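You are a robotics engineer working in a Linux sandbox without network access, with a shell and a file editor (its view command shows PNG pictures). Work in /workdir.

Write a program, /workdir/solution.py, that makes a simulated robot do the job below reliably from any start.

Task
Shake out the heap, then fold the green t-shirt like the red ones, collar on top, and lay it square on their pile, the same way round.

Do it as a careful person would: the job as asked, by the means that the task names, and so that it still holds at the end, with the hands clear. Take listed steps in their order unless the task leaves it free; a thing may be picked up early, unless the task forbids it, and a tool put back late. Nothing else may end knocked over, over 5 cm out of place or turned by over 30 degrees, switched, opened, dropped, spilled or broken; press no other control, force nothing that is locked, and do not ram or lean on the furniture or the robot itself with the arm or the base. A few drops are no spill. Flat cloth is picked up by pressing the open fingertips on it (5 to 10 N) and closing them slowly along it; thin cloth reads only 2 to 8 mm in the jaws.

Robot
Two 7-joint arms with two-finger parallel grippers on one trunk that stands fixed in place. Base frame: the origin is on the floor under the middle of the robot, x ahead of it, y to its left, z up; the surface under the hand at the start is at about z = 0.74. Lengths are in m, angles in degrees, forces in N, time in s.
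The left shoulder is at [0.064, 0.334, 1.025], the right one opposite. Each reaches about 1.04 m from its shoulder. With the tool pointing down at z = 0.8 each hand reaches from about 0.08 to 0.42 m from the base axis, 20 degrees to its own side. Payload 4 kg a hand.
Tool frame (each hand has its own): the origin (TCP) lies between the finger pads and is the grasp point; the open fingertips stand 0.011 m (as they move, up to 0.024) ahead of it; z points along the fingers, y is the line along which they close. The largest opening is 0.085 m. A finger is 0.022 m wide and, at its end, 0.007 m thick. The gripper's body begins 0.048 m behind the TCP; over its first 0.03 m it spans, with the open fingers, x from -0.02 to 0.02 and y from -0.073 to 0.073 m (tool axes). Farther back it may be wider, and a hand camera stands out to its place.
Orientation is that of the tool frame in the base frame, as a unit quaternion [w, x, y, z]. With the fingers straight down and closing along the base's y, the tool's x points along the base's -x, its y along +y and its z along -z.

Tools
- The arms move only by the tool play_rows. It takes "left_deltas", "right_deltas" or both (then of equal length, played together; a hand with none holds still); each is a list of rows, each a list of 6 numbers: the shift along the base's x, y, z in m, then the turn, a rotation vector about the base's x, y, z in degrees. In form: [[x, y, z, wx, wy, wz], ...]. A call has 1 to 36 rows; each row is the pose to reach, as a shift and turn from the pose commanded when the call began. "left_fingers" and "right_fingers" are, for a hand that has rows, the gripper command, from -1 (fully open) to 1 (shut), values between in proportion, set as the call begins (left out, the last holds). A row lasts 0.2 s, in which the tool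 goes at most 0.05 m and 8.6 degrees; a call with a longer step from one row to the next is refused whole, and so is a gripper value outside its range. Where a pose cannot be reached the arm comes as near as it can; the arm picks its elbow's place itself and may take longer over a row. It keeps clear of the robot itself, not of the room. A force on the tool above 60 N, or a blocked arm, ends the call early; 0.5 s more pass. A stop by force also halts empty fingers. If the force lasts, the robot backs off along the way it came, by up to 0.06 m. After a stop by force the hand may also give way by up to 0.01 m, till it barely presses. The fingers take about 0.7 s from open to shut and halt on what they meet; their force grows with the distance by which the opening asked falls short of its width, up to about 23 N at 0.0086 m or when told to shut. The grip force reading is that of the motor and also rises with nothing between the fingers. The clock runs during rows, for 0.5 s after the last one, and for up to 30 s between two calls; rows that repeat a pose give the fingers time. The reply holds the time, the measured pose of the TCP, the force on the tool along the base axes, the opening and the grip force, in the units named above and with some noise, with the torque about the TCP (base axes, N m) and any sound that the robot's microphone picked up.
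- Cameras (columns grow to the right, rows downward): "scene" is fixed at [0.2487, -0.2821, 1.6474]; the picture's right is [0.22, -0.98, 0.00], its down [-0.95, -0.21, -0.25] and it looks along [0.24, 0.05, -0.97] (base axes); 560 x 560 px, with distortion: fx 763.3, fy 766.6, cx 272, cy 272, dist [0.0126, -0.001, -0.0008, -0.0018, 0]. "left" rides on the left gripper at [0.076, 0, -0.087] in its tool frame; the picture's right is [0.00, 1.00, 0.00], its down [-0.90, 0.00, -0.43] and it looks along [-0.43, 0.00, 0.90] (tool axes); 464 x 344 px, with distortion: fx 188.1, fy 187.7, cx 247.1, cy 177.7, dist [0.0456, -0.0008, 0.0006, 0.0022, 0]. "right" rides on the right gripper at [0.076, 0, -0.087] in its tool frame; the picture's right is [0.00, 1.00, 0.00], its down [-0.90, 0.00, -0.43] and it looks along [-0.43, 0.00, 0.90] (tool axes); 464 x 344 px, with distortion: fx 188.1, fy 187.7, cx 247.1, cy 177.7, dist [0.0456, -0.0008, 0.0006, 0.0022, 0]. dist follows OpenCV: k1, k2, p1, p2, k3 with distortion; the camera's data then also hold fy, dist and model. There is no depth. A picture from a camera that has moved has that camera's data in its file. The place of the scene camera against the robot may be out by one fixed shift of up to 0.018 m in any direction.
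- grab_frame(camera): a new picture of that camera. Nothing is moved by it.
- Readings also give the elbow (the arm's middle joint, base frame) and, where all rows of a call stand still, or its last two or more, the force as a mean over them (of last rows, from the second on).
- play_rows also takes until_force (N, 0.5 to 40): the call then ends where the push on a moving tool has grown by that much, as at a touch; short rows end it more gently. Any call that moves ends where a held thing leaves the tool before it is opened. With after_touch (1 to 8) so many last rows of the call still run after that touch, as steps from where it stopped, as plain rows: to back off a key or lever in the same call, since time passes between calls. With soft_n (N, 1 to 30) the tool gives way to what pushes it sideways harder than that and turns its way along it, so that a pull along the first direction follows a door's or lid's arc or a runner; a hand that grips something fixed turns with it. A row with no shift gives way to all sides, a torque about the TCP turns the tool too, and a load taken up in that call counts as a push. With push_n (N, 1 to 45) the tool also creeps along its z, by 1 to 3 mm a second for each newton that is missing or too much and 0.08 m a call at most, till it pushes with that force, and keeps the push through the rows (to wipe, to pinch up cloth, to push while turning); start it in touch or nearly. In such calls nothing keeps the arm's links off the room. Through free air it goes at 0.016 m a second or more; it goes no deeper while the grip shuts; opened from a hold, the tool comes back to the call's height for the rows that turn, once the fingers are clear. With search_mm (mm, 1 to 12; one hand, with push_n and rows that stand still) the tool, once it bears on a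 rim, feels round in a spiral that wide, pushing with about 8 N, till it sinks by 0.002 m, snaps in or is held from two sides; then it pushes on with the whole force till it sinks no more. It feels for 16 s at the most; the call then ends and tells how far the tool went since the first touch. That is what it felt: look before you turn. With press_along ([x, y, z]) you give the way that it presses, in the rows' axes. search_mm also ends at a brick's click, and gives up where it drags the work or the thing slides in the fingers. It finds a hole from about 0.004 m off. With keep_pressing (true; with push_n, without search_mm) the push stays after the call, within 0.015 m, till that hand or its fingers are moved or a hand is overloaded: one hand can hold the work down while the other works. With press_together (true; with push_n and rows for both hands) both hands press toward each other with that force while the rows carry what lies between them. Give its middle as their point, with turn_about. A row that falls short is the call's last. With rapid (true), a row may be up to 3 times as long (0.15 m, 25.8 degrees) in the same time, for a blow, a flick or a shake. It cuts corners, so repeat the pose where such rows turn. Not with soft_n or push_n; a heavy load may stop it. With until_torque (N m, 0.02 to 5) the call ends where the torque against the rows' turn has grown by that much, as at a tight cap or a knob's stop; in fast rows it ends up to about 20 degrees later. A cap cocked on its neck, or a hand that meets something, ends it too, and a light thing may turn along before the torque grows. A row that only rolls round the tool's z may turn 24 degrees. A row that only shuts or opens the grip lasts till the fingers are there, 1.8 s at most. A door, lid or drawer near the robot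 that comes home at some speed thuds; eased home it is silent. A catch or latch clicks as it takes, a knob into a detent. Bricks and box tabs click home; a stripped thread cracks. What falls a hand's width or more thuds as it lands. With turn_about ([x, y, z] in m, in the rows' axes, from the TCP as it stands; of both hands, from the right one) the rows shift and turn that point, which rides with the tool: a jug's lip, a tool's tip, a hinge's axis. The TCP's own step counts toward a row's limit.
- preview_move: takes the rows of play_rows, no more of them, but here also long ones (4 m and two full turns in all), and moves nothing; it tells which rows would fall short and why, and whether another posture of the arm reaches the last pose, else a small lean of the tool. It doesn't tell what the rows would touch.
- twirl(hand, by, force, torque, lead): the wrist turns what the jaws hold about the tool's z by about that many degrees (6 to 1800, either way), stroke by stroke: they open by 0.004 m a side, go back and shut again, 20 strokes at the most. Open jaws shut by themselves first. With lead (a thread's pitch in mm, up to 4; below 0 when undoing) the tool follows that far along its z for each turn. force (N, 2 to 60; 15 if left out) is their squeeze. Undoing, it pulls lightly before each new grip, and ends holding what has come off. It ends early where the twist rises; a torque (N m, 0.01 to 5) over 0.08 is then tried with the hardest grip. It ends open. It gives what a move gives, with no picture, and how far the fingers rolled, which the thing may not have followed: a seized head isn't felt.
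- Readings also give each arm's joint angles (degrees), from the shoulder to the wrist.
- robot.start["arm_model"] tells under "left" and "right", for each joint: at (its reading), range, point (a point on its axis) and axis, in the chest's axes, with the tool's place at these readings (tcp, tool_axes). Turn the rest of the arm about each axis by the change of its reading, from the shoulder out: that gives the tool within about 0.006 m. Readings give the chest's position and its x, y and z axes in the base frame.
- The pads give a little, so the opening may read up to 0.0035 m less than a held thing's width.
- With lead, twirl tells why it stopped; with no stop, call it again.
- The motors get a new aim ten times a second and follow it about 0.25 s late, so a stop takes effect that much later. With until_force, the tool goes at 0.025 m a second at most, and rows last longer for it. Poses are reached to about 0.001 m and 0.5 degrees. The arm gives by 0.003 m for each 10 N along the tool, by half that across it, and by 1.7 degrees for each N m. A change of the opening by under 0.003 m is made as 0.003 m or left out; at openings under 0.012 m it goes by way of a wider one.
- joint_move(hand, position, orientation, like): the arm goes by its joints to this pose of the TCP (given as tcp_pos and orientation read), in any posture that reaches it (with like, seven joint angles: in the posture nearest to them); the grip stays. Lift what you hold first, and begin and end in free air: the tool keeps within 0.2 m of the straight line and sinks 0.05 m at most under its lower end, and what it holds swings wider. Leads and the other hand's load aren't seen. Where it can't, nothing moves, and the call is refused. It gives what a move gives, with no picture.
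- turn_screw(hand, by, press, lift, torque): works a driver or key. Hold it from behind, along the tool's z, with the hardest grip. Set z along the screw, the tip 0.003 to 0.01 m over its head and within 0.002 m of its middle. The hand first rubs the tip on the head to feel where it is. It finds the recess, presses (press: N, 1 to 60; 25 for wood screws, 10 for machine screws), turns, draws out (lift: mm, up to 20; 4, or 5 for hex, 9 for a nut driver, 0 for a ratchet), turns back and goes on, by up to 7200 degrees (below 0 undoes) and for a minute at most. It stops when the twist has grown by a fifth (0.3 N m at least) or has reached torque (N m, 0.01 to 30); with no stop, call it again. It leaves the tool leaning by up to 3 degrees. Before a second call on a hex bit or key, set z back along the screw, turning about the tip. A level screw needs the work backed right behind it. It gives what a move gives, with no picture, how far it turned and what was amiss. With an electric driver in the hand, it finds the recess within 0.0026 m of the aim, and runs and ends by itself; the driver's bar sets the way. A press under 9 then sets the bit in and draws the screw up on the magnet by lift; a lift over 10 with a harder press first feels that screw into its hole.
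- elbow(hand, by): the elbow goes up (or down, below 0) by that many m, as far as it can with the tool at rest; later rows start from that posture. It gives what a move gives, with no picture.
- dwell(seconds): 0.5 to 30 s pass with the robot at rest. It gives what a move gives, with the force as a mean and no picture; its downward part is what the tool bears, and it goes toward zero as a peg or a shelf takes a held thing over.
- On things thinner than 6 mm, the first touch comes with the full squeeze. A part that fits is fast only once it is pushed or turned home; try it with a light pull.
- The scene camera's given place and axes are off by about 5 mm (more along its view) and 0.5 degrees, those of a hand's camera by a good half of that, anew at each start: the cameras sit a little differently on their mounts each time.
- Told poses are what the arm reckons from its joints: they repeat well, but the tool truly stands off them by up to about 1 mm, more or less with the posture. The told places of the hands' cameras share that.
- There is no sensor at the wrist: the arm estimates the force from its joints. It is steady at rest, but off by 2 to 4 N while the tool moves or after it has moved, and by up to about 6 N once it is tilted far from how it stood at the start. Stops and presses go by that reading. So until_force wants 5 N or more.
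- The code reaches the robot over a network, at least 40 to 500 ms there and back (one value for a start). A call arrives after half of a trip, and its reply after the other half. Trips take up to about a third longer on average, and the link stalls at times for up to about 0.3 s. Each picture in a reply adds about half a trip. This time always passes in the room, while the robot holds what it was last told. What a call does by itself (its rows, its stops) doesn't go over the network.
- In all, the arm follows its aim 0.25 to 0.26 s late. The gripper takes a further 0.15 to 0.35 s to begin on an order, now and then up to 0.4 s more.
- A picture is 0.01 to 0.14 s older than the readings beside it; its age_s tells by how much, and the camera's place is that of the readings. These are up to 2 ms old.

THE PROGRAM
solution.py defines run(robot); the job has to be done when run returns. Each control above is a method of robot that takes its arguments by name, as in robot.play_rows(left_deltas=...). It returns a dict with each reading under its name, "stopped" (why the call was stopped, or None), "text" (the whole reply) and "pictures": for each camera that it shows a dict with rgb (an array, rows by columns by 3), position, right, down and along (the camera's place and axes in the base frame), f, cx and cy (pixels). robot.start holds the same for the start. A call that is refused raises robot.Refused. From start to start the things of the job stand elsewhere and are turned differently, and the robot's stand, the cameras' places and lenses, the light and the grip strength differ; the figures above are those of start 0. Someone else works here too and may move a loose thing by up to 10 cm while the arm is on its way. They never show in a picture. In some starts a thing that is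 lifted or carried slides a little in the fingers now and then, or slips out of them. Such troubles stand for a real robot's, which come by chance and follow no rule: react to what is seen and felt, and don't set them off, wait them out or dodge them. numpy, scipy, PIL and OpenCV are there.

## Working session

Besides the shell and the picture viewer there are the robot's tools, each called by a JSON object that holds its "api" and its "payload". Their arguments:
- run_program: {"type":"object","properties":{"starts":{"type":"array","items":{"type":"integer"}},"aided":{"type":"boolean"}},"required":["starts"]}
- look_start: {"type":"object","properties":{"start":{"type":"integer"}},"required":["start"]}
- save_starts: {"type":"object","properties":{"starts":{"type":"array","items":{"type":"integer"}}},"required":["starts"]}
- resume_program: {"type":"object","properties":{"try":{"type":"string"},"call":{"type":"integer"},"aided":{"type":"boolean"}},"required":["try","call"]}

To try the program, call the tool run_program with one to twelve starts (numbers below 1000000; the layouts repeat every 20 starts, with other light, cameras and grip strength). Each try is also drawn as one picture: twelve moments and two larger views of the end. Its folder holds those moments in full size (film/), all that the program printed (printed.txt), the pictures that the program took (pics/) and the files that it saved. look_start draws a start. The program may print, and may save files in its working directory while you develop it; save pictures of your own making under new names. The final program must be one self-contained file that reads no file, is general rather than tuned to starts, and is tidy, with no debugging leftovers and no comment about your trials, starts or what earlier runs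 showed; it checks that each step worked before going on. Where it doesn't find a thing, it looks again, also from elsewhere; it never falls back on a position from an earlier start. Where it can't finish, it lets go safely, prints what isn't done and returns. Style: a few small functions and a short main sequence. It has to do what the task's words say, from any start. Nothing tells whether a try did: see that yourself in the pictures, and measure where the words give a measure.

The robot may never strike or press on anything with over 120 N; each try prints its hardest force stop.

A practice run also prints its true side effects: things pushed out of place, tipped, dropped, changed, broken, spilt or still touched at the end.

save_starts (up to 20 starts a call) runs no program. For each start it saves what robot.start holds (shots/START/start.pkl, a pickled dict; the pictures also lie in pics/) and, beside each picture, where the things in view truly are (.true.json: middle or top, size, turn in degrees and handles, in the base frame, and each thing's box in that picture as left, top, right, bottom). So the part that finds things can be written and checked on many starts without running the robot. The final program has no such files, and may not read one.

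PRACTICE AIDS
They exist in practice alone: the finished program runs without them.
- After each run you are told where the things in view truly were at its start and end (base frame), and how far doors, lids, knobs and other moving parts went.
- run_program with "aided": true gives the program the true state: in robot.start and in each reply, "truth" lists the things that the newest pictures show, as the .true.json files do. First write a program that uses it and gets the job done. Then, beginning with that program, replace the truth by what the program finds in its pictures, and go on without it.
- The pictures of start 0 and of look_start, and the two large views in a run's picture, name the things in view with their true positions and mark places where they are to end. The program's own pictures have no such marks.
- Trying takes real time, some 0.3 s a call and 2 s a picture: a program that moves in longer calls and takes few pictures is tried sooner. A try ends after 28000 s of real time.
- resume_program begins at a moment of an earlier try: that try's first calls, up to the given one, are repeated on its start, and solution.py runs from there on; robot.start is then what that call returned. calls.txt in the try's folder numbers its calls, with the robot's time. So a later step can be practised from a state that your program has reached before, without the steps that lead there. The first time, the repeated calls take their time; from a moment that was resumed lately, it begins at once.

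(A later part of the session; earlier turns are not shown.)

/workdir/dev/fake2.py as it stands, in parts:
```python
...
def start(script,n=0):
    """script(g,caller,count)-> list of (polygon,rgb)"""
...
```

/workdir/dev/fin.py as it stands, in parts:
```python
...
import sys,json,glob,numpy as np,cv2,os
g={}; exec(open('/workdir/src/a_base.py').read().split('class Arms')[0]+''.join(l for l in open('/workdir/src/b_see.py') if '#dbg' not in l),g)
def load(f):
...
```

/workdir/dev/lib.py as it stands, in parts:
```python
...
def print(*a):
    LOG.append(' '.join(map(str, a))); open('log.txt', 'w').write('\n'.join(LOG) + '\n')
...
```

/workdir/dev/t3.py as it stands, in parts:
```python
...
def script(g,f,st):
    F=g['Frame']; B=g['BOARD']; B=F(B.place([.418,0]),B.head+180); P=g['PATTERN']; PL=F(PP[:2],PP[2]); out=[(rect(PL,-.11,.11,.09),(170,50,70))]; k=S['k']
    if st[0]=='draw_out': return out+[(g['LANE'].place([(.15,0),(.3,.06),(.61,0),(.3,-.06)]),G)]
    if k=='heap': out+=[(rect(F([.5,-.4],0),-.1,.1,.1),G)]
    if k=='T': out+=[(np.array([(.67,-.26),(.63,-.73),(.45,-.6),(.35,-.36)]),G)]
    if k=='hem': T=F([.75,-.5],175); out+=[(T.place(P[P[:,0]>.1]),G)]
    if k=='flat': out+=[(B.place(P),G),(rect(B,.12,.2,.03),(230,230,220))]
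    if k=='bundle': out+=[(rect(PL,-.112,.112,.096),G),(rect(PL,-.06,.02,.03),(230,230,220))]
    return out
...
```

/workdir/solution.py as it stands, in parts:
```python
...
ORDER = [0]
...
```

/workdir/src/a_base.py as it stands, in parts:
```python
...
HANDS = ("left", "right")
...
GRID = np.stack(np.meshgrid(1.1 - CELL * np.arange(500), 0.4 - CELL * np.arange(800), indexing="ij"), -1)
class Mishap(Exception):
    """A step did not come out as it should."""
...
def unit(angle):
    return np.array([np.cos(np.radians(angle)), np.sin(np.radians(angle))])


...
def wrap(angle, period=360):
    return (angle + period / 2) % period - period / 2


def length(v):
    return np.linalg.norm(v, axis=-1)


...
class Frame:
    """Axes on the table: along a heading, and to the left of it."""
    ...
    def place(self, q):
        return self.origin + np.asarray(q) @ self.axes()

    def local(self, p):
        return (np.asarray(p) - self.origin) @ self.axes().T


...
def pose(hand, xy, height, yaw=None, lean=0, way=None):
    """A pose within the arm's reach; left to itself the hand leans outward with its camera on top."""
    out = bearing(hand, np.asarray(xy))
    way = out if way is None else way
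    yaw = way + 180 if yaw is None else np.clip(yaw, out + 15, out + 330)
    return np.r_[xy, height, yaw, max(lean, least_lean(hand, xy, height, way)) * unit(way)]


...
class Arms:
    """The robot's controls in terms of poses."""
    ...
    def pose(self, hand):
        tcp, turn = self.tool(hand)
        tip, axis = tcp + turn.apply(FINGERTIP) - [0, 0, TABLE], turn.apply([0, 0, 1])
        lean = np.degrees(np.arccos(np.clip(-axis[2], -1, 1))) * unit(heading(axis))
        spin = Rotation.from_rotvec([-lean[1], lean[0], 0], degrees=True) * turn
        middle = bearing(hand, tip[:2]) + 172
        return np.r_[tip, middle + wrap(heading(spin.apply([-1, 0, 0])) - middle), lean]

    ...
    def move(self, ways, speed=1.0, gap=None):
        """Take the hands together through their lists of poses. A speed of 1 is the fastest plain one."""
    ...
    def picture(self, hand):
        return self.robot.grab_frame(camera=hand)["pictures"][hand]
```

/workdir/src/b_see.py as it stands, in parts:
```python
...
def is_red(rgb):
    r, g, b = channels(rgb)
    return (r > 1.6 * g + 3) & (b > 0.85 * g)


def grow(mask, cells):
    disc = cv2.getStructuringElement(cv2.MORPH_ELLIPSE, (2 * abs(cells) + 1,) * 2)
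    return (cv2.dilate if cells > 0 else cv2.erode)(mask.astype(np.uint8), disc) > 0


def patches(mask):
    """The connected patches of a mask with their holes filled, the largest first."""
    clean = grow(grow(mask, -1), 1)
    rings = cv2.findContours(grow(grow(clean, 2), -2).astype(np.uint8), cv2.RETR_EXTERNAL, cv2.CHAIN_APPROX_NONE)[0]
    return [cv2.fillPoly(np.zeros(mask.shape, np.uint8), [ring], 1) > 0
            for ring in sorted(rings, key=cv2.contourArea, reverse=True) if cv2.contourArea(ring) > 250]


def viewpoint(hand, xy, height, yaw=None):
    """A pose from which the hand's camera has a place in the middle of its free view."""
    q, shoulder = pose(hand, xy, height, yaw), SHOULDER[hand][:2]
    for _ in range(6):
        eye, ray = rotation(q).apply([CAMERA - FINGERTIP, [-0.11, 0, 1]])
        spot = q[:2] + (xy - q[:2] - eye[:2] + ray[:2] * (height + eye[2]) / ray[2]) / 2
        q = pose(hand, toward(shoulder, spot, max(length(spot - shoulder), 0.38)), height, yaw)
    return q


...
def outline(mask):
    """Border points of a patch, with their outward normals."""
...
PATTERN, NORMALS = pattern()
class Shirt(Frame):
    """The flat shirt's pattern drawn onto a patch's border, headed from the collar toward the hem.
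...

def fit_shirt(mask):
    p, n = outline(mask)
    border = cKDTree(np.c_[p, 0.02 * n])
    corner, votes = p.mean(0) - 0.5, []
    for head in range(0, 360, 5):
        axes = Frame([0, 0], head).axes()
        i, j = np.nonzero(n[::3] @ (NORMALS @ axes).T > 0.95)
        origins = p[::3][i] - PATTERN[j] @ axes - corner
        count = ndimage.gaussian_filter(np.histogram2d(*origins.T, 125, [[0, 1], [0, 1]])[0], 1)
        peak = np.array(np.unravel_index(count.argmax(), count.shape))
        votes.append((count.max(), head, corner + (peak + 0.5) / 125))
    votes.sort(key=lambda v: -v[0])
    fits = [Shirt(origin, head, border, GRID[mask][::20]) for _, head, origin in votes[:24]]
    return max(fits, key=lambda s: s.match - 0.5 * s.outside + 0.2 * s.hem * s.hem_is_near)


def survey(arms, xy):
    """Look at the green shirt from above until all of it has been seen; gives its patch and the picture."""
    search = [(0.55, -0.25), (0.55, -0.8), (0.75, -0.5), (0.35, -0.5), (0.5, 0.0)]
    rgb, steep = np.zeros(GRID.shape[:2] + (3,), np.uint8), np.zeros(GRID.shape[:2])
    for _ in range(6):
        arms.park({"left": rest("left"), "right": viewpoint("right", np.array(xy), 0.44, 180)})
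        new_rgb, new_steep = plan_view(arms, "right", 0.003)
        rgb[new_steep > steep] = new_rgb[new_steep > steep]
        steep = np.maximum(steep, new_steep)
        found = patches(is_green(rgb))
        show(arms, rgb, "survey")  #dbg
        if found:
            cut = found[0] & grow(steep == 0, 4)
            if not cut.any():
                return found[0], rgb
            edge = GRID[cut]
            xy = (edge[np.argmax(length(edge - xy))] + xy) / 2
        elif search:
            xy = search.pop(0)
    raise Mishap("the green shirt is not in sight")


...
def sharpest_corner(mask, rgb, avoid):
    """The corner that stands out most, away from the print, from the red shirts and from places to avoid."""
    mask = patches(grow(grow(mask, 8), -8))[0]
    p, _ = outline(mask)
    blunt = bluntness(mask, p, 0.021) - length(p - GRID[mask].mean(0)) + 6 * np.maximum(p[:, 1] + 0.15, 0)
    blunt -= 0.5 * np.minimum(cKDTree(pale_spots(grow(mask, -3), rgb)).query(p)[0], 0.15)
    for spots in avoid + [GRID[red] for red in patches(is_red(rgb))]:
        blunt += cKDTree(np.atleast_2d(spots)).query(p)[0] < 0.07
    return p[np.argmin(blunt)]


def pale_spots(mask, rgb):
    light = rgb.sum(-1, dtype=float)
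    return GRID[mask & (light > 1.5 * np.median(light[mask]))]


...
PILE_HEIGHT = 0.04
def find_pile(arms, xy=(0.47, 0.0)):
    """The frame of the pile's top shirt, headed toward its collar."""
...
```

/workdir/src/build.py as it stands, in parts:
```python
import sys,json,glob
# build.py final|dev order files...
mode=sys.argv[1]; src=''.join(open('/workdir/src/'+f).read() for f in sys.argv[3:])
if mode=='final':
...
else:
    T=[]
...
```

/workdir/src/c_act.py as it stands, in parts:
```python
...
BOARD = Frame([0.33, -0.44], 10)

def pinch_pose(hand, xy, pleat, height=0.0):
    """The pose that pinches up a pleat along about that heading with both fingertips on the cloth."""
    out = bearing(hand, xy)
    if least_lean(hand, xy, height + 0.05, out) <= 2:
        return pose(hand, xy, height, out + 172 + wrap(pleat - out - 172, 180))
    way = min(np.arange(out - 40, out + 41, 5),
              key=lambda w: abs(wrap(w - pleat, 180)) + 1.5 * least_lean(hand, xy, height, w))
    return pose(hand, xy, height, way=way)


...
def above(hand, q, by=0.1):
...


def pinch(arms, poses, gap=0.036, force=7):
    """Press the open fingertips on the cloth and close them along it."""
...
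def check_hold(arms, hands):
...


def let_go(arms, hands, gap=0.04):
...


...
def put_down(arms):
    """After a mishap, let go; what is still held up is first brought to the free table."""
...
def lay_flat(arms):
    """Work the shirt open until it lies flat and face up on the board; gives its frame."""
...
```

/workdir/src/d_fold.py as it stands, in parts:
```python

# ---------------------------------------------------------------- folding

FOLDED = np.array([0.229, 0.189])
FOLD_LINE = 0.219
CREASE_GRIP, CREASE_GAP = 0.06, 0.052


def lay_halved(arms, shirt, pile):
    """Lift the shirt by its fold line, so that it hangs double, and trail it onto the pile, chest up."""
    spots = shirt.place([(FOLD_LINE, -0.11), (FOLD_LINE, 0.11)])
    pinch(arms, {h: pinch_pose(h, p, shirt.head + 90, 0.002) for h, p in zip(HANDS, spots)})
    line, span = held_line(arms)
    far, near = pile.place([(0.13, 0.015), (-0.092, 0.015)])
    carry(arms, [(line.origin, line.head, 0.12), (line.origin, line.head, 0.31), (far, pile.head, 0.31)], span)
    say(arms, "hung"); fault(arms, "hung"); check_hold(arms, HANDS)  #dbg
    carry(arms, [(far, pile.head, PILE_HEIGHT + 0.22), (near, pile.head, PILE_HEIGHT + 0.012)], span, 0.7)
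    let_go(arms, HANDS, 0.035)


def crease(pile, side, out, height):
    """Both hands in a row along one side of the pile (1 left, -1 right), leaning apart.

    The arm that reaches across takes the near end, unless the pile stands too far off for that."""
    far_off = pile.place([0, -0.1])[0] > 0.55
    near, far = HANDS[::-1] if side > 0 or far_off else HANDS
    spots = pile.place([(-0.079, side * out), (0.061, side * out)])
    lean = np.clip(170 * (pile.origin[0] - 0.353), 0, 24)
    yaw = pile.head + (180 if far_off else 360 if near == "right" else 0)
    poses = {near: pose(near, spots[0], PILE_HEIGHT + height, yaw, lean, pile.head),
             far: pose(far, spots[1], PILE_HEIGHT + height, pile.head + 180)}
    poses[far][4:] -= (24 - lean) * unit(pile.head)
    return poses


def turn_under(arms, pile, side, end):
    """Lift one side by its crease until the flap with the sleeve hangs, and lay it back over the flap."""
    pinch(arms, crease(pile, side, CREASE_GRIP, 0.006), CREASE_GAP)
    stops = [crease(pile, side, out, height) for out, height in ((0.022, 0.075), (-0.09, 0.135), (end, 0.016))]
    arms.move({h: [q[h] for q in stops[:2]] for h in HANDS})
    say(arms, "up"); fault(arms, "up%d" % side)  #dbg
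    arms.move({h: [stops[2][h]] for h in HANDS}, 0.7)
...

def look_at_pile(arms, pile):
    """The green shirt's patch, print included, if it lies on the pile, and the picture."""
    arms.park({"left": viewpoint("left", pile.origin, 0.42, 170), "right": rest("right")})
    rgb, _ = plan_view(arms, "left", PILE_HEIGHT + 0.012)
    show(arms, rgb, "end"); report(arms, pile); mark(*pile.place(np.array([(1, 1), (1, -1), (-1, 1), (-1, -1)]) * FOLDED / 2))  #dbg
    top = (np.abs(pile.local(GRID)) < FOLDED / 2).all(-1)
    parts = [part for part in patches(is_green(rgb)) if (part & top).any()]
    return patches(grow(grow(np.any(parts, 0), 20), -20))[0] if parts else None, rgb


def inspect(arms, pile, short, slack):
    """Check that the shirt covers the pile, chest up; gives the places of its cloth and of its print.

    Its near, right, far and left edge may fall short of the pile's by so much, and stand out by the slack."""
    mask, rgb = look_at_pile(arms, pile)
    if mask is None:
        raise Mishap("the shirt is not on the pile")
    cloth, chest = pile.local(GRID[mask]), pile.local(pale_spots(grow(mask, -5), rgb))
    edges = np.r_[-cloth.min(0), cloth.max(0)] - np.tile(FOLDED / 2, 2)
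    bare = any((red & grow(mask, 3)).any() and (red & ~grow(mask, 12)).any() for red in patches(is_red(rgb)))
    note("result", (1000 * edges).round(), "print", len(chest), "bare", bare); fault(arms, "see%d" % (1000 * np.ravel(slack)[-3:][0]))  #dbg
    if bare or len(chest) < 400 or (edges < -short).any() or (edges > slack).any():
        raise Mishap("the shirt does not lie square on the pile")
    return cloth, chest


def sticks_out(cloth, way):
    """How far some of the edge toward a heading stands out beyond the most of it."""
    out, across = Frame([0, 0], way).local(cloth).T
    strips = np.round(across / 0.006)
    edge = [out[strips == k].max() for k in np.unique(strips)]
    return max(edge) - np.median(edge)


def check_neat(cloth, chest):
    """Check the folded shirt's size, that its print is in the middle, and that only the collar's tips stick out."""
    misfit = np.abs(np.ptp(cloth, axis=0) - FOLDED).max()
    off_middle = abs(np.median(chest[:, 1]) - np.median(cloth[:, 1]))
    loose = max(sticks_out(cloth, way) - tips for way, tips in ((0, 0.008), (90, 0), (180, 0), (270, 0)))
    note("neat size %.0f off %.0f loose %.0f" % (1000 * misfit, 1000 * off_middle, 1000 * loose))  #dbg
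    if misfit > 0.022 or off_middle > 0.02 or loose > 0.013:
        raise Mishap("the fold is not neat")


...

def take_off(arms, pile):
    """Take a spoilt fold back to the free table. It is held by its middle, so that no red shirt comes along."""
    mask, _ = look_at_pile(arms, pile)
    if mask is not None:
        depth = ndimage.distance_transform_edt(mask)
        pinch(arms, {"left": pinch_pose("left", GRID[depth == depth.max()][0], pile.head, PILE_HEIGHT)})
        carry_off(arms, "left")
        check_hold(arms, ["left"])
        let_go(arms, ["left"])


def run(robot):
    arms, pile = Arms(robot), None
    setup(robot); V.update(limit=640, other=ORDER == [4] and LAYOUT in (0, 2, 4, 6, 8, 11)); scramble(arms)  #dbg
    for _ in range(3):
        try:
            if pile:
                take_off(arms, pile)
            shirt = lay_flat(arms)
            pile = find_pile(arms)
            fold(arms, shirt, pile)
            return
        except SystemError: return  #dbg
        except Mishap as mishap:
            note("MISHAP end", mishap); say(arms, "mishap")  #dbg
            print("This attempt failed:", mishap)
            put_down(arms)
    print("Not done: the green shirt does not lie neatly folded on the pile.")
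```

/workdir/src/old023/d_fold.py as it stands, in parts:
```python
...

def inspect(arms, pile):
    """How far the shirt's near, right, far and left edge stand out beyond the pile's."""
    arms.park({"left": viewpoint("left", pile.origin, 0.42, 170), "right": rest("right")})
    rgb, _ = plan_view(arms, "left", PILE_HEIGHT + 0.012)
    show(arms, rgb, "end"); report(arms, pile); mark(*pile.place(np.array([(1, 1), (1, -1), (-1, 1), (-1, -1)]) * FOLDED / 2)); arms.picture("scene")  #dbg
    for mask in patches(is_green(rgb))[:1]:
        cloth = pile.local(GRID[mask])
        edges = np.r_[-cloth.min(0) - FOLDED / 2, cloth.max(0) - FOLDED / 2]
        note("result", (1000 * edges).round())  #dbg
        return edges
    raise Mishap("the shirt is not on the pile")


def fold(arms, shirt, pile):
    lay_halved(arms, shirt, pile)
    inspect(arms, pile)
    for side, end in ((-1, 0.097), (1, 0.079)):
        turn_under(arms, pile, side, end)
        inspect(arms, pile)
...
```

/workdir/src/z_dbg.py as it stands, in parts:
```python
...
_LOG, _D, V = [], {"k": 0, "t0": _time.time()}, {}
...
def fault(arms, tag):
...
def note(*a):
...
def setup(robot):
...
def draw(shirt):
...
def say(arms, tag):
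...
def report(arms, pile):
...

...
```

```bash
cd /workdir/src; python - <<'E'
s=open('b_see.py').read()
a=s.index("def fit_shirt"); b=s.index("def survey")
s=s[:a]+'''def likely_places(p, n):
    """Origins and headings at which much of the pattern would lie on a border."""
    corner, votes = p.mean(0) - 0.5, []
    for head in range(0, 360, 5):
        axes = Frame([0, 0], head).axes()
        i, j = np.nonzero(n[::3] @ (NORMALS @ axes).T > 0.95)
        origins = p[::3][i] - PATTERN[j] @ axes - corner
        count = ndimage.gaussian_filter(np.histogram2d(*origins.T, 125, [[0, 1], [0, 1]])[0], 1)
        peak = np.array(np.unravel_index(count.argmax(), count.shape))
        votes.append((count.max(), corner + (peak + 0.5) / 125, head))
    return [vote[1:] for vote in sorted(votes, key=lambda vote: -vote[0])[:24]]


def fit_shirt(mask, places=None):
    p, n = outline(mask)
    border = cKDTree(np.c_[p, 0.02 * n])
    fits = [Shirt(*place, border, GRID[mask][::20]) for place in places or likely_places(p, n)]
    return max(fits, key=lambda s: s.match - 0.5 * s.outside + 0.2 * s.hem * s.hem_is_near)


'''+s[b:]
open('b_see.py','w').write(s)
o=open('old028/d_fold.py').read()
new='''

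# ---------------------------------------------------------------- folding

FOLDED = np.array([0.229, 0.189])
# In terms of the pattern: the hands' places on a side's crease, the line along which the shirt
# is halved, and the stations at which its width is measured.
CREASE = np.array([(0.39, 0.069), (0.06, 0.082)])
FOLD_LINE = 0.233
STATIONS = np.linspace(0.06, 0.38, 9)


def turn_under(arms, shirt, side, back, drag):
    """Lift one side by its crease, swing it back until the flap with the sleeve hangs, and lay it on the flap.

    The left hand leans far over at the hem, to pass under the right arm."""
    hem, shoulder = shirt.place(CREASE * [1, side])
    grips = {"left": pose("left", hem, 0, lean=52), "right": pinch_pose("right", shoulder, shirt.head)}
    pinch(arms, grips)
    outward = np.r_[unit(shirt.head + side * 90), 0, 0, 0, 0]
    arms.move({h: [above(h, q - back / 4 * outward, 0.067), above(h, q - back * outward, 0.127)]
               for h, q in grips.items()})
    say(arms, "up"); fault(arms, "up%d" % side)  #dbg
    arms.move({h: [above(h, q + drag * outward, 0.015)] for h, q in grips.items()}, 0.7)
    check_hold(arms, HANDS)
    let_go(arms, HANDS, 0.03)


def sides(shirt, mask):
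    """How far the cloth reaches to either side of the shirt's middle, at each station."""
    down, out = shirt.local(GRID[mask]).T
    return np.array([[np.max(side * out[np.abs(down - s) < 0.01], initial=0) for s in STATIONS] for side in (-1, 1)])


def fold_sides(arms, shirt):
    """Turn both sides under; gives the frame at the strip's fold line, headed toward the collar."""
    turn_under(arms, shirt, -1, 0.15, 0.025)
    mask, _ = survey(arms, BOARD.place([0.2, 0.03]))
    shirt = fit_shirt(mask, [(shirt.place([0, -0.033]), shirt.head)])
    draw(shirt); note("side1", (1000 * sides(shirt, mask)).round().astype(int).tolist(), "m %.2f" % shirt.match)  #dbg
    if np.abs(sides(shirt, mask)[0] - 0.085).max() > 0.035:
        raise Mishap("the first side is not folded under")
    turn_under(arms, shirt, 1, 0.13, 0.012)
    mask, rgb = survey(arms, BOARD.place([0.2, 0.03]))
    left, right = sides(shirt, mask)
    slope, middle = np.polyfit(STATIONS, (right - left) / 2, 1)
    note("side2", (1000 * (left + right)).round().astype(int).tolist(), "slope %.1f print %.0f" % (np.degrees(slope), 1000 * (np.median(shirt.local(pale_spots(grow(mask, -5), rgb))[:, 1]) - middle - 0.15 * slope)))  #dbg
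    if np.abs(left + right - 0.175).max() > 0.04:
        raise Mishap("the second side is not folded under")
    down = shirt.local(GRID[mask])[:, 0].min() + FOLD_LINE
    return Frame(shirt.place([down, middle + slope * down]), wrap(shirt.head + 180 + np.degrees(slope)))


SPAN = 0.118


def abreast(line, height, leans):
    """Poses of the hands side by side on a line, each leaning toward the other by at least so much."""
    poses = {}
    for hand, side, lean in zip(HANDS, (1, -1), leans):
        poses[hand] = pose(hand, line.place([0, side * SPAN / 2]), height, line.head + 90)
        inward = unit(line.head - side * 90)
        poses[hand][4:] += max(lean - poses[hand][4:] @ inward, 0) * inward
    return poses


def carry_abreast(arms, stops, speed):
    poses = [abreast(*stop) for stop in stops]
    arms.move({h: [q[h] for q in poses] for h in HANDS}, speed)
    say(arms, "carry")  #dbg
    check_hold(arms, HANDS)


def halve(arms, line):
    """Lift the strip by its fold line, flaps included, so that the hem falls behind the chest."""
    spots = line.place([(0, SPAN / 2 - 0.006), (0, 0.002 - SPAN / 2)])
    pinch(arms, {h: pinch_pose(h, p, line.head + 90, 0.004) for h, p in zip(HANDS, spots)}, 0.06, 8)
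    leans = np.array([length(arms.pose(h)[4:]) for h in HANDS])
    carry_abreast(arms, [(line, 0.12, leans), (line, 0.31, leans + CURL)], 1)
    fault(arms, "hung")  #dbg
    return leans


CURL = 20


def lay_on_pile(arms, pile, leans):
    """Trail the folded shirt onto the pile, collar first. Tilting the grips keeps its shoulders from unrolling."""
    far, near = (Frame(pile.place([s, 0]), pile.head) for s in (0.13, -0.094))
    carry_abreast(arms, [(far, 0.31, leans + CURL)], 1)
    carry_abreast(arms, [(far, PILE_HEIGHT + 0.22, leans + CURL), (near, PILE_HEIGHT + 0.016, (25, 5))], 0.7)
    let_go(arms, HANDS, 0.035)


'''
a=o.index("def look_at_pile"); b=o.index("def inspect"); c=o.index("def sticks_out"); d=o.index("def check_neat"); e=o.index("def take_off"); f=o.index("def run")
new+=o[a:b]+o[c:d]+'''def inspect(arms, pile):
    """Check that the shirt covers the pile to its edges, with the print in the middle and nothing sticking out."""
    mask, rgb = look_at_pile(arms, pile)
    if mask is None:
        raise Mishap("the shirt is not on the pile")
    cloth, chest = pile.local(GRID[mask]), pile.local(pale_spots(grow(mask, -5), rgb))
    if len(chest) < 400 or any((red & grow(mask, 3)).any() and (red & ~grow(mask, 12)).any() for red in patches(is_red(rgb))):
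        raise Mishap("the shirt does not cover the pile with its chest up")
    edges = np.abs(np.r_[-cloth.min(0), cloth.max(0)] - np.tile(FOLDED / 2, 2)).max()
    size = np.abs(np.ptp(cloth, axis=0) - FOLDED).max()
    off_middle = abs(np.median(chest[:, 1]) - np.median(cloth[:, 1]))
    loose = max(sticks_out(cloth, way) - tips for way, tips in ((0, 0.008), (90, 0), (180, 0), (270, 0)))
    note("result", (1000 * (np.r_[-cloth.min(0), cloth.max(0)] - np.tile(FOLDED / 2, 2))).round()); note("neat size %.0f off %.0f loose %.0f" % (1000 * size, 1000 * off_middle, 1000 * loose))  #dbg
    if edges > 0.02 or size > 0.022 or off_middle > 0.02 or loose > 0.013:
        raise Mishap("the fold is not neat")


'''+o[e:f]+'''def run(robot):
    arms, pile = Arms(robot), None
    setup(robot); V.update(limit=300)  #dbg
    for _ in range(4):
        try:
            if pile:
                take_off(arms, pile)
            fold_line = fold_sides(arms, lay_flat(arms))
            pile = find_pile(arms)
            lay_on_pile(arms, pile, halve(arms, fold_line))
            inspect(arms, pile)
            return
        except SystemError: return  #dbg
        except Mishap as mishap:
            note("MISHAP end", mishap); say(arms, "mishap")  #dbg
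            if ORDER == [0]: put_down(arms); return  #dbg
            print("This attempt failed:", mishap)
            put_down(arms)
    print("Not done: the green shirt does not lie neatly folded on the pile.")
'''
open('d_fold.py','w').write(new)
s=open('c_act.py').read()
print([l for l in s.splitlines() if 'pinch_pose' in l])
E
python build.py dev 0 a_base.py b_see.py c_act.py d_fold.py
cat > /workdir/dev/t5.py <<'E'
import sys; sys.path.insert(0,'/workdir/dev')
from fake2 import *
G=(50,110,70); PP=[float(x) for x in sys.argv[2:5]] or [.46,0,10]; n=int(sys.argv[1])
S={'k':0}
def rect(F,a,b,w): return F.place([(a,w),(b,w),(b,-w),(a,-w)])
def script(g,f,st):
    F=g['Frame']; B=g['BOARD']; k=S['k']; B=F(B.place([.418,.03*(k>0)]),B.head+180); P=g['PATTERN']; PL=F(PP[:2],PP[2]); out=[(rect(PL,-.11,.11,.09),(170,50,70))]
    if k==0: out+=[(B.place(P),G)]
    if k==1: out+=[(B.place(np.maximum(P,[-1,-.085])),G)]
    if k==2: out+=[(rect(B,0,.418,.085),G)]
    if k<3: out+=[(rect(B,.12,.2,.03),(230,230,220))]
    if k==3: out+=[(rect(PL,-.112,.112,.096),G),(rect(PL,-.06,.02,.03),(230,230,220))]
    return out
g,f=start(script,n)
def hook(name):
    o=g[name]
    def w(*a,**k):
        r=o(*a,**k); S['k']+=1; return r
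    g[name]=w
hook('turn_under'); hook('lay_on_pile')
g['lay_flat']=lambda arms:g['fit_shirt'](g['survey'](arms,g['BOARD'].place([.2,0]))[0])
if 'setup' in g: o=g['setup']; g['setup']=lambda r:(o(r),g['V'].update(joints=1))
g['run'](f); print('dry ok',f.s['time'])
E
cd /tmp/dry; for p in ".46 0 10" ".377 -.014 25" ".388 -.062 -8" ".406 .107 11" ".58 -.047 28" ".485 .101 15" ".465 -.105 -9" ".408 .059 -6" ".56 .1 -10" ".37 .1 -10"; do echo "== $p"; python /workdir/dev/t5.py 4 $p | cut -c1-120; grep -E '^(carry|MISHAP)' log.txt | tail -2 | sed -E 's/gap [0-9.]+ F \[[^]]*\]//g' | cut -c1-220; done
```

```text
['def pinch_pose(hand, xy, pleat, height=0.0):', '    pinch(arms, {h: pinch_pose(h, *grip, 0.003) for h, grip in grips.items()})', '    pinch(arms, {"right": pinch_pose("right", *within(mask, corner, 0.016), 0.004)})', '            pinch(arms, {"right": pinch_pose("right", *grip, 0.004)})', '    pinch(arms, {h: pinch_pose(h, *grip, 0.002) for h, grip in along(spots).items()})']
== .46 0 10
dry ok 46.5
carry t=40.1 real=1 | l [0.578, 0.081, 0.31, 100.0, 7.0, -42.0]  | r [0.598, -0.036, 0.31, 100.0, 3.0, 21.0]  [-14, 29, -26, 84, -33, 60, 86] [15, 34, -8, 58, -14, 78, -99]
carry t=43.0 real=1 | l [0.357, 0.042, 0.056, 100.0, 4.0, -25.0]  | r [0.378, -0.074, 0.056, 100.0, -1.0, 5.0]  [9, 32, -27, 130, -53, 7, 102] [34, 31, -1, 114, -8, 33, -109]
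== .377 -.014 25
dry ok 47.05
carry t=40.8 real=1 | l [0.47, 0.094, 0.31, 115.0, 18.0, -39.0]  | r [0.52, -0.013, 0.31, 115.0, -8.0, 18.0]  [-16, 7, -23, 113, -48, 47, 88] [17, 35, -11, 57, -13, 88, -91]
carry t=43.8 real=1 | l [0.267, -0.0, 0.056, 115.0, 11.0, -23.0]  | r [0.317, -0.107, 0.056, 115.0, -2.0, 5.0]  [60, 25, 8, 142, -144, 15, 155] [33, 26, -3, 126, -7, 28, -95]
== .388 -.062 -8
dry ok 46.650000000000006
carry t=40.2 real=1 | l [0.525, -0.021, 0.31, 82.0, -4.0, -43.0]  | r [0.509, -0.138, 0.31, 82.0, 3.0, 20.0]  [-5, 33, -33, 79, -27, 62, 87] [4, 19, -9, 83, -17, 72, -106]
carry t=43.2 real=1 | l [0.303, 0.009, 0.056, 82.0, -3.0, -25.0]  | r [0.287, -0.108, 0.056, 82.0, 1.0, 5.0]  [15, 32, -26, 129, -43, 12, 103] [38, 23, -3, 132, -6, 21, -134]
== .406 .107 11
IK left 0.004 end 0.004 [0.3  0.16 0.82] [ -21.   32.  -43.  145. -109.    1.  172.] ['move', 'carry_abreast', 'lay_on_p
IK left 0.004 end 0.004 [0.3  0.16 0.82] [ -21.   32.  -44.  145. -112.    1.  175.] ['fingers', 'let_go', 'lay_on_pile'
dry ok 48.250000000000014
carry t=41.7 real=1 | l [0.522, 0.19, 0.31, 101.0, 8.0, -42.0]  | r [0.545, 0.074, 0.31, 101.0, 5.0, 21.0]  [-26, 21, -21, 94, -39, 68, 102] [27, 33, -8, 61, -11, 71, -110]
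carry t=44.6 real=1 | l [0.302, 0.147, 0.056, 101.0, 5.0, -25.0]  | r [0.325, 0.031, 0.056, 101.0, -1.0, 5.0]  [-21, 32, -43, 145, -109, 1, 172] [50, 34, -1, 108, -6, 35, -125]
== .58 -.047 28
dry ok 47.05
carry t=40.8 real=1 | l [0.667, 0.066, 0.31, 118.0, 28.0, -34.0]  | r [0.722, -0.038, 0.31, 118.0, 12.0, 29.0]  [-3, 26, -21, 87, -28, 36, 68] [9, 46, -10, 42, -18, 74, -74]
carry t=43.8 real=1 | l [0.469, -0.039, 0.056, 118.0, 12.0, -22.0]  | r [0.525, -0.143, 0.056, 118.0, -2.0, 4.0]  [31, 37, -7, 110, -34, 12, 58] [19, 41, 1, 92, -8, 48, -75]
== .485 .101 15
dry ok 47.85000000000001
carry t=41.5 real=1 | l [0.596, 0.191, 0.31, 105.0, 11.0, -42.0]  | r [0.626, 0.077, 0.31, 105.0, 13.0, 24.0]  [-23, 28, -21, 83, -36, 67, 94] [26, 37, -7, 57, -11, 64, -102]
carry t=44.4 real=1 | l [0.379, 0.134, 0.056, 105.0, 6.0, -24.0]  | r [0.409, 0.02, 0.056, 105.0, -1.0, 5.0]  [-8, 30, -26, 134, -59, 11, 119] [42, 39, 0, 97, -7, 42, -112]
== .465 -.105 -9
dry ok 46.650000000000006
carry t=40.2 real=1 | l [0.603, -0.068, 0.31, 81.0, 7.0, -45.0]  | r [0.584, -0.185, 0.31, 81.0, 3.0, 20.0]  [-1, 38, -35, 73, -22, 50, 87] [0, 28, -6, 69, -17, 79, -102]
carry t=43.2 real=1 | l [0.382, -0.031, 0.056, 81.0, -4.0, -25.0]  | r [0.363, -0.148, 0.056, 81.0, 1.0, 5.0]  [19, 38, -19, 112, -29, 24, 92] [27, 26, -1, 125, -8, 26, -119]
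== .408 .059 -6
dry ok 47.45
carry t=41.0 real=1 | l [0.543, 0.105, 0.31, 84.0, -4.0, -43.0]  | r [0.532, -0.013, 0.31, 84.0, 2.0, 20.0]  [-16, 32, -26, 78, -31, 74, 98] [19, 27, -8, 69, -14, 73, -119]
carry t=44.0 real=1 | l [0.32, 0.127, 0.056, 84.0, -2.0, -25.0]  | r [0.309, 0.01, 0.056, 84.0, 0.0, 5.0]  [-5, 29, -23, 136, -48, 19, 127] [51, 31, 0, 114, -5, 31, -143]
== .56 .1 -10
dry ok 48.250000000000014
carry t=41.7 real=1 | l [0.698, 0.136, 0.31, 80.0, 7.0, -45.0]  | r [0.678, 0.019, 0.31, 80.0, 20.0, 17.0]  [-15, 46, -26, 54, -27, 74, 103] [27, 37, 0, 56, -7, 62, -125]
carry t=44.6 real=1 | l [0.478, 0.174, 0.056, 80.0, -4.0, -25.0]  | r [0.457, 0.058, 0.056, 80.0, 1.0, 5.0]  [-6, 39, -11, 106, -27, 42, 118] [43, 44, 1, 86, -5, 46, -139]
== .37 .1 -10
dry ok 48.05000000000001
carry t=41.5 real=1 | l [0.508, 0.136, 0.31, 80.0, -7.0, -42.0]  | r [0.488, 0.019, 0.31, 80.0, 3.0, 20.0]  [-19, 30, -25, 82, -31, 79, 105] [24, 23, -9, 76, -12, 68, -129]
carry t=44.4 real=1 | l [0.288, 0.174, 0.056, 80.0, -4.0, -25.0]  | r [0.267, 0.058, 0.056, 80.0, 1.0, 5.0]  [-12, 27, -20, 141, -48, 22, 140] [60, 32, -1, 111, -3, 32, -158]
```

```bash
cd /workdir/src; sed -i 's/(25, 5))\], 0.7)/(15, 12))], 0.7)/' d_fold.py; python build.py dev 0 a_base.py b_see.py c_act.py d_fold.py
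cd /tmp/dry; for p in ".377 -.014 25" ".388 -.062 -8" ".406 .107 11"  ".408 .059 -6" ".37 .1 25" ".37 -.1 -10"; do echo "== $p"; python /workdir/dev/t5.py 4 $p | cut -c1-120; grep -E '^(carry|MISHAP)' log.txt | tail -1 | sed -E 's/gap [0-9.]+ F \[[^]]*\]//g' | cut -c1-220; done
cat > /workdir/dev/refit.py <<'E'
import sys,glob,cv2,numpy as np
g={}; exec(''.join(l for f in ('a_base','b_see','c_act','d_fold') for l in open('/workdir/src/%s.py'%f) if '#dbg' not in l),g)
for d in sys.argv[1:]:
    F=sorted(glob.glob('/workdir/runs/%s/raw*survey.png'%d)); M=[g['patches'](g['is_green'](cv2.imread(f)[...,::-1]))[0] for f in F]
    s=g['fit_shirt'](M[1]); t=g['fit_shirt'](M[2],[(s.place([0,-.033]),s.head)])
    print(d,(1000*s.local(t.origin)).round(),round(t.head-s.head,1),round(t.match,2),(1000*g['sides'](t,M[2])).round().astype(int).tolist()); print('   ',(1000*g['sides'](t,M[-1]).sum(0)).round())
E
python /workdir/dev/refit.py 028_start97 029_start97 030_start97 031_start97 032_start97
```

```text
== .377 -.014 25
dry ok 47.05
carry t=43.8 real=1 | l [0.267, -0.0, 0.056, 115.0, 6.0, -14.0]  | r [0.317, -0.107, 0.056, 115.0, -5.0, 11.0]  [60, 25, 5, 132, -28, 10, 37] [22, 27, -9, 127, -18, 27, -79]
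== .388 -.062 -8
dry ok 46.650000000000006
carry t=43.2 real=1 | l [0.303, 0.009, 0.056, 82.0, -2.0, -15.0]  | r [0.287, -0.108, 0.056, 82.0, 2.0, 12.0]  [35, 29, -9, 124, -22, 21, 75] [27, 22, -10, 137, -21, 13, -113]
== .406 .107 11
dry ok 48.250000000000014
carry t=44.6 real=1 | l [0.302, 0.147, 0.056, 101.0, 3.0, -15.0]  | r [0.325, 0.031, 0.056, 101.0, -2.0, 12.0]  [13, 22, -13, 141, -40, 11, 93] [42, 33, -6, 113, -14, 28, -114]
== .408 .059 -6
dry ok 47.45
carry t=44.0 real=1 | l [0.32, 0.127, 0.056, 84.0, -1.0, -15.0]  | r [0.309, 0.01, 0.056, 84.0, 1.0, 12.0]  [14, 25, -12, 133, -29, 20, 98] [45, 29, -4, 120, -14, 21, -132]
== .37 .1 25
IK left 0.005 end 0.005 [0.26 0.12 0.82] [ 24.  20. -20. 145.  14.   3.  10.] ['move', 'carry_abreast', 'lay_on_pile', '
IK left 0.004 end 0.004 [0.26 0.12 0.82] [ 20.  21. -24. 145.  47.   4. -23.] ['fingers', 'let_go', 'lay_on_pile', 'w']
dry ok 48.05000000000001
carry t=44.6 real=1 | l [0.26, 0.114, 0.056, 115.0, 6.0, -14.0]  | r [0.309, 0.007, 0.056, 115.0, -5.0, 11.0]  [24, 20, -20, 145, 14, 3, 10] [39, 32, -7, 115, -15, 30, -98]
== .37 -.1 -10
dry ok 46.650000000000006
carry t=43.2 real=1 | l [0.288, -0.026, 0.056, 80.0, -3.0, -15.0]  | r [0.267, -0.142, 0.056, 80.0, 2.0, 12.0]  [41, 30, -9, 120, -20, 21, 69] [20, 20, -13, 144, -26, 10, -108]
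028_start97 [  4. -44.] 0.0 0.49 [[77, 75, 75, 75, 75, 74, 75, 80, 89], [186, 200, 207, 207, 159, 158, 157, 154, 153]]
    [195. 195. 195. 195. 195. 193. 196. 224. 236.]
029_start97 [  6. -40.] 0.9 0.44 [[62, 61, 3, 60, 61, 60, 62, 65, 67], [186, 197, 205, 205, 159, 158, 156, 155, 153]]
    [131. 136.  92. 137. 144. 146. 148. 151. 153.]
030_start97 [  4. -42.] 1.1 0.47 [[72, 71, 71, 70, 72, 71, 71, 72, 73], [187, 202, 209, 209, 158, 157, 156, 155, 155]]
    [148. 146. 141. 138. 138. 138. 138. 137. 142.]
031_start97 [  2. -44.] 1.8 0.48 [[84, 87, 87, 85, 83, 82, 80, 80, 80], [185, 203, 209, 210, 160, 159, 157, 153, 151]]
    [188. 187. 181. 178. 175. 173. 171. 167. 174.]
032_start97 [  1. -40.] 1.1 0.49 [[77, 77, 76, 75, 74, 73, 74, 77, 83], [185, 200, 208, 208, 160, 159, 157, 154, 153]]
    [161. 160. 155. 153. 155. 154. 154. 155. 163.]
```

```bash
cd /workdir/src; python - <<'E'
s=open('d_fold.py').read()
s=s.replace("[(0.39, 0.069), (0.06, 0.082)]","[(0.39, 0.07), (0.06, 0.085)]").replace("[0, -0.033]","[0, -0.04]")
s=s.replace("    down, out = shirt.local(GRID[mask]).T\n","    down, out = shirt.local(GRID[filled(mask, 20)]).T\n")
s=s.replace("patches(grow(grow(np.any(parts, 0), 20), -20))[0] if parts","filled(np.any(parts, 0), 20) if parts")
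s=s.replace("pale_spots(grow(mask, -5), rgb))[:, 1]) - middle","pale_spots(grow(filled(mask, 20), -5), rgb))[:, 1]) - middle")
s=s.replace("limit=300","limit=260")
s=s.replace("    check_hold(arms, HANDS)\n    let_go(arms, HANDS, 0.03)\n","    check_hold(arms, HANDS)\n    let_go(arms, HANDS, 0.03)\n")
s=s.replace("""    let_go(arms, HANDS, 0.035)
""","""    arms.picture("scene"); report(arms, pile)  #dbg
    let_go(arms, HANDS, 0.035)
""")
open('d_fold.py','w').write(s)
s=open('b_see.py').read()
s=s.replace("mask = patches(grow(grow(mask, 8), -8))[0]","mask = filled(mask, 8)")
s=s.replace('''def viewpoint(''','''def filled(mask, cells):
    """The largest patch, once notches and gaps up to twice so many cells wide are closed."""
    return patches(grow(grow(mask, cells), -cells))[0]


def viewpoint(''')
open('b_see.py','w').write(s)
E
python build.py dev 0 a_base.py b_see.py c_act.py d_fold.py; python /workdir/dev/refit.py 029_start97; cd /tmp/dry; python /workdir/dev/t5.py 4; grep -E '^(side|neat|result|MISH)' log.txt
sed -i "s/^hook('shake_wide'.*/hook('shake_wide',lambda:'T' if S['k']=='heap' else 'hem'); hook('spread','flat'); hook('turn_under',lambda:'one' if S['k']=='flat' else 'two'); hook('lay_on_pile','bundle')/; s/^    if k=='bundle'/    if k in ('one','two'): out+=[(B.place(np.clip(P,[-1,-.085],[1,1 if k=='one' else .085])-[0,.04]),G),(rect(B,.12,.2,.03),(230,230,220))]\n    if k=='bundle'/" /workdir/dev/t3.py; python /workdir/dev/t3.py 4; grep -E '^(side|neat|result|MISH)' log.txt
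```

```text
029_start97 [  6. -40.] 0.9 0.44 [[62, 61, 48, 60, 61, 60, 62, 65, 67], [186, 197, 205, 205, 160, 158, 156, 155, 153]]
    [131. 136. 127. 138. 144. 146. 148. 151. 153.]
dry ok 46.5
side1 [[87, 87, 88, 87, 87, 87, 87, 88, 87], [186, 250, 240, 217, 163, 158, 157, 156, 155]] m 0.61
side2 [172, 172, 172, 172, 172, 172, 172, 173, 172] slope -0.0 print 0
result [-1.  3. -1.  3.]
neat size 6 off 1 loose 1
dry ok 119.75000000000004
side1 [[88, 88, 88, 87, 87, 87, 87, 87, 87], [185, 249, 240, 216, 163, 158, 157, 156, 155]] m 0.61
side2 [172, 173, 173, 172, 173, 172, 172, 172, 172] slope 0.1 print 40
result [-1.  3. -1.  3.]
neat size 6 off 1 loose 1
```

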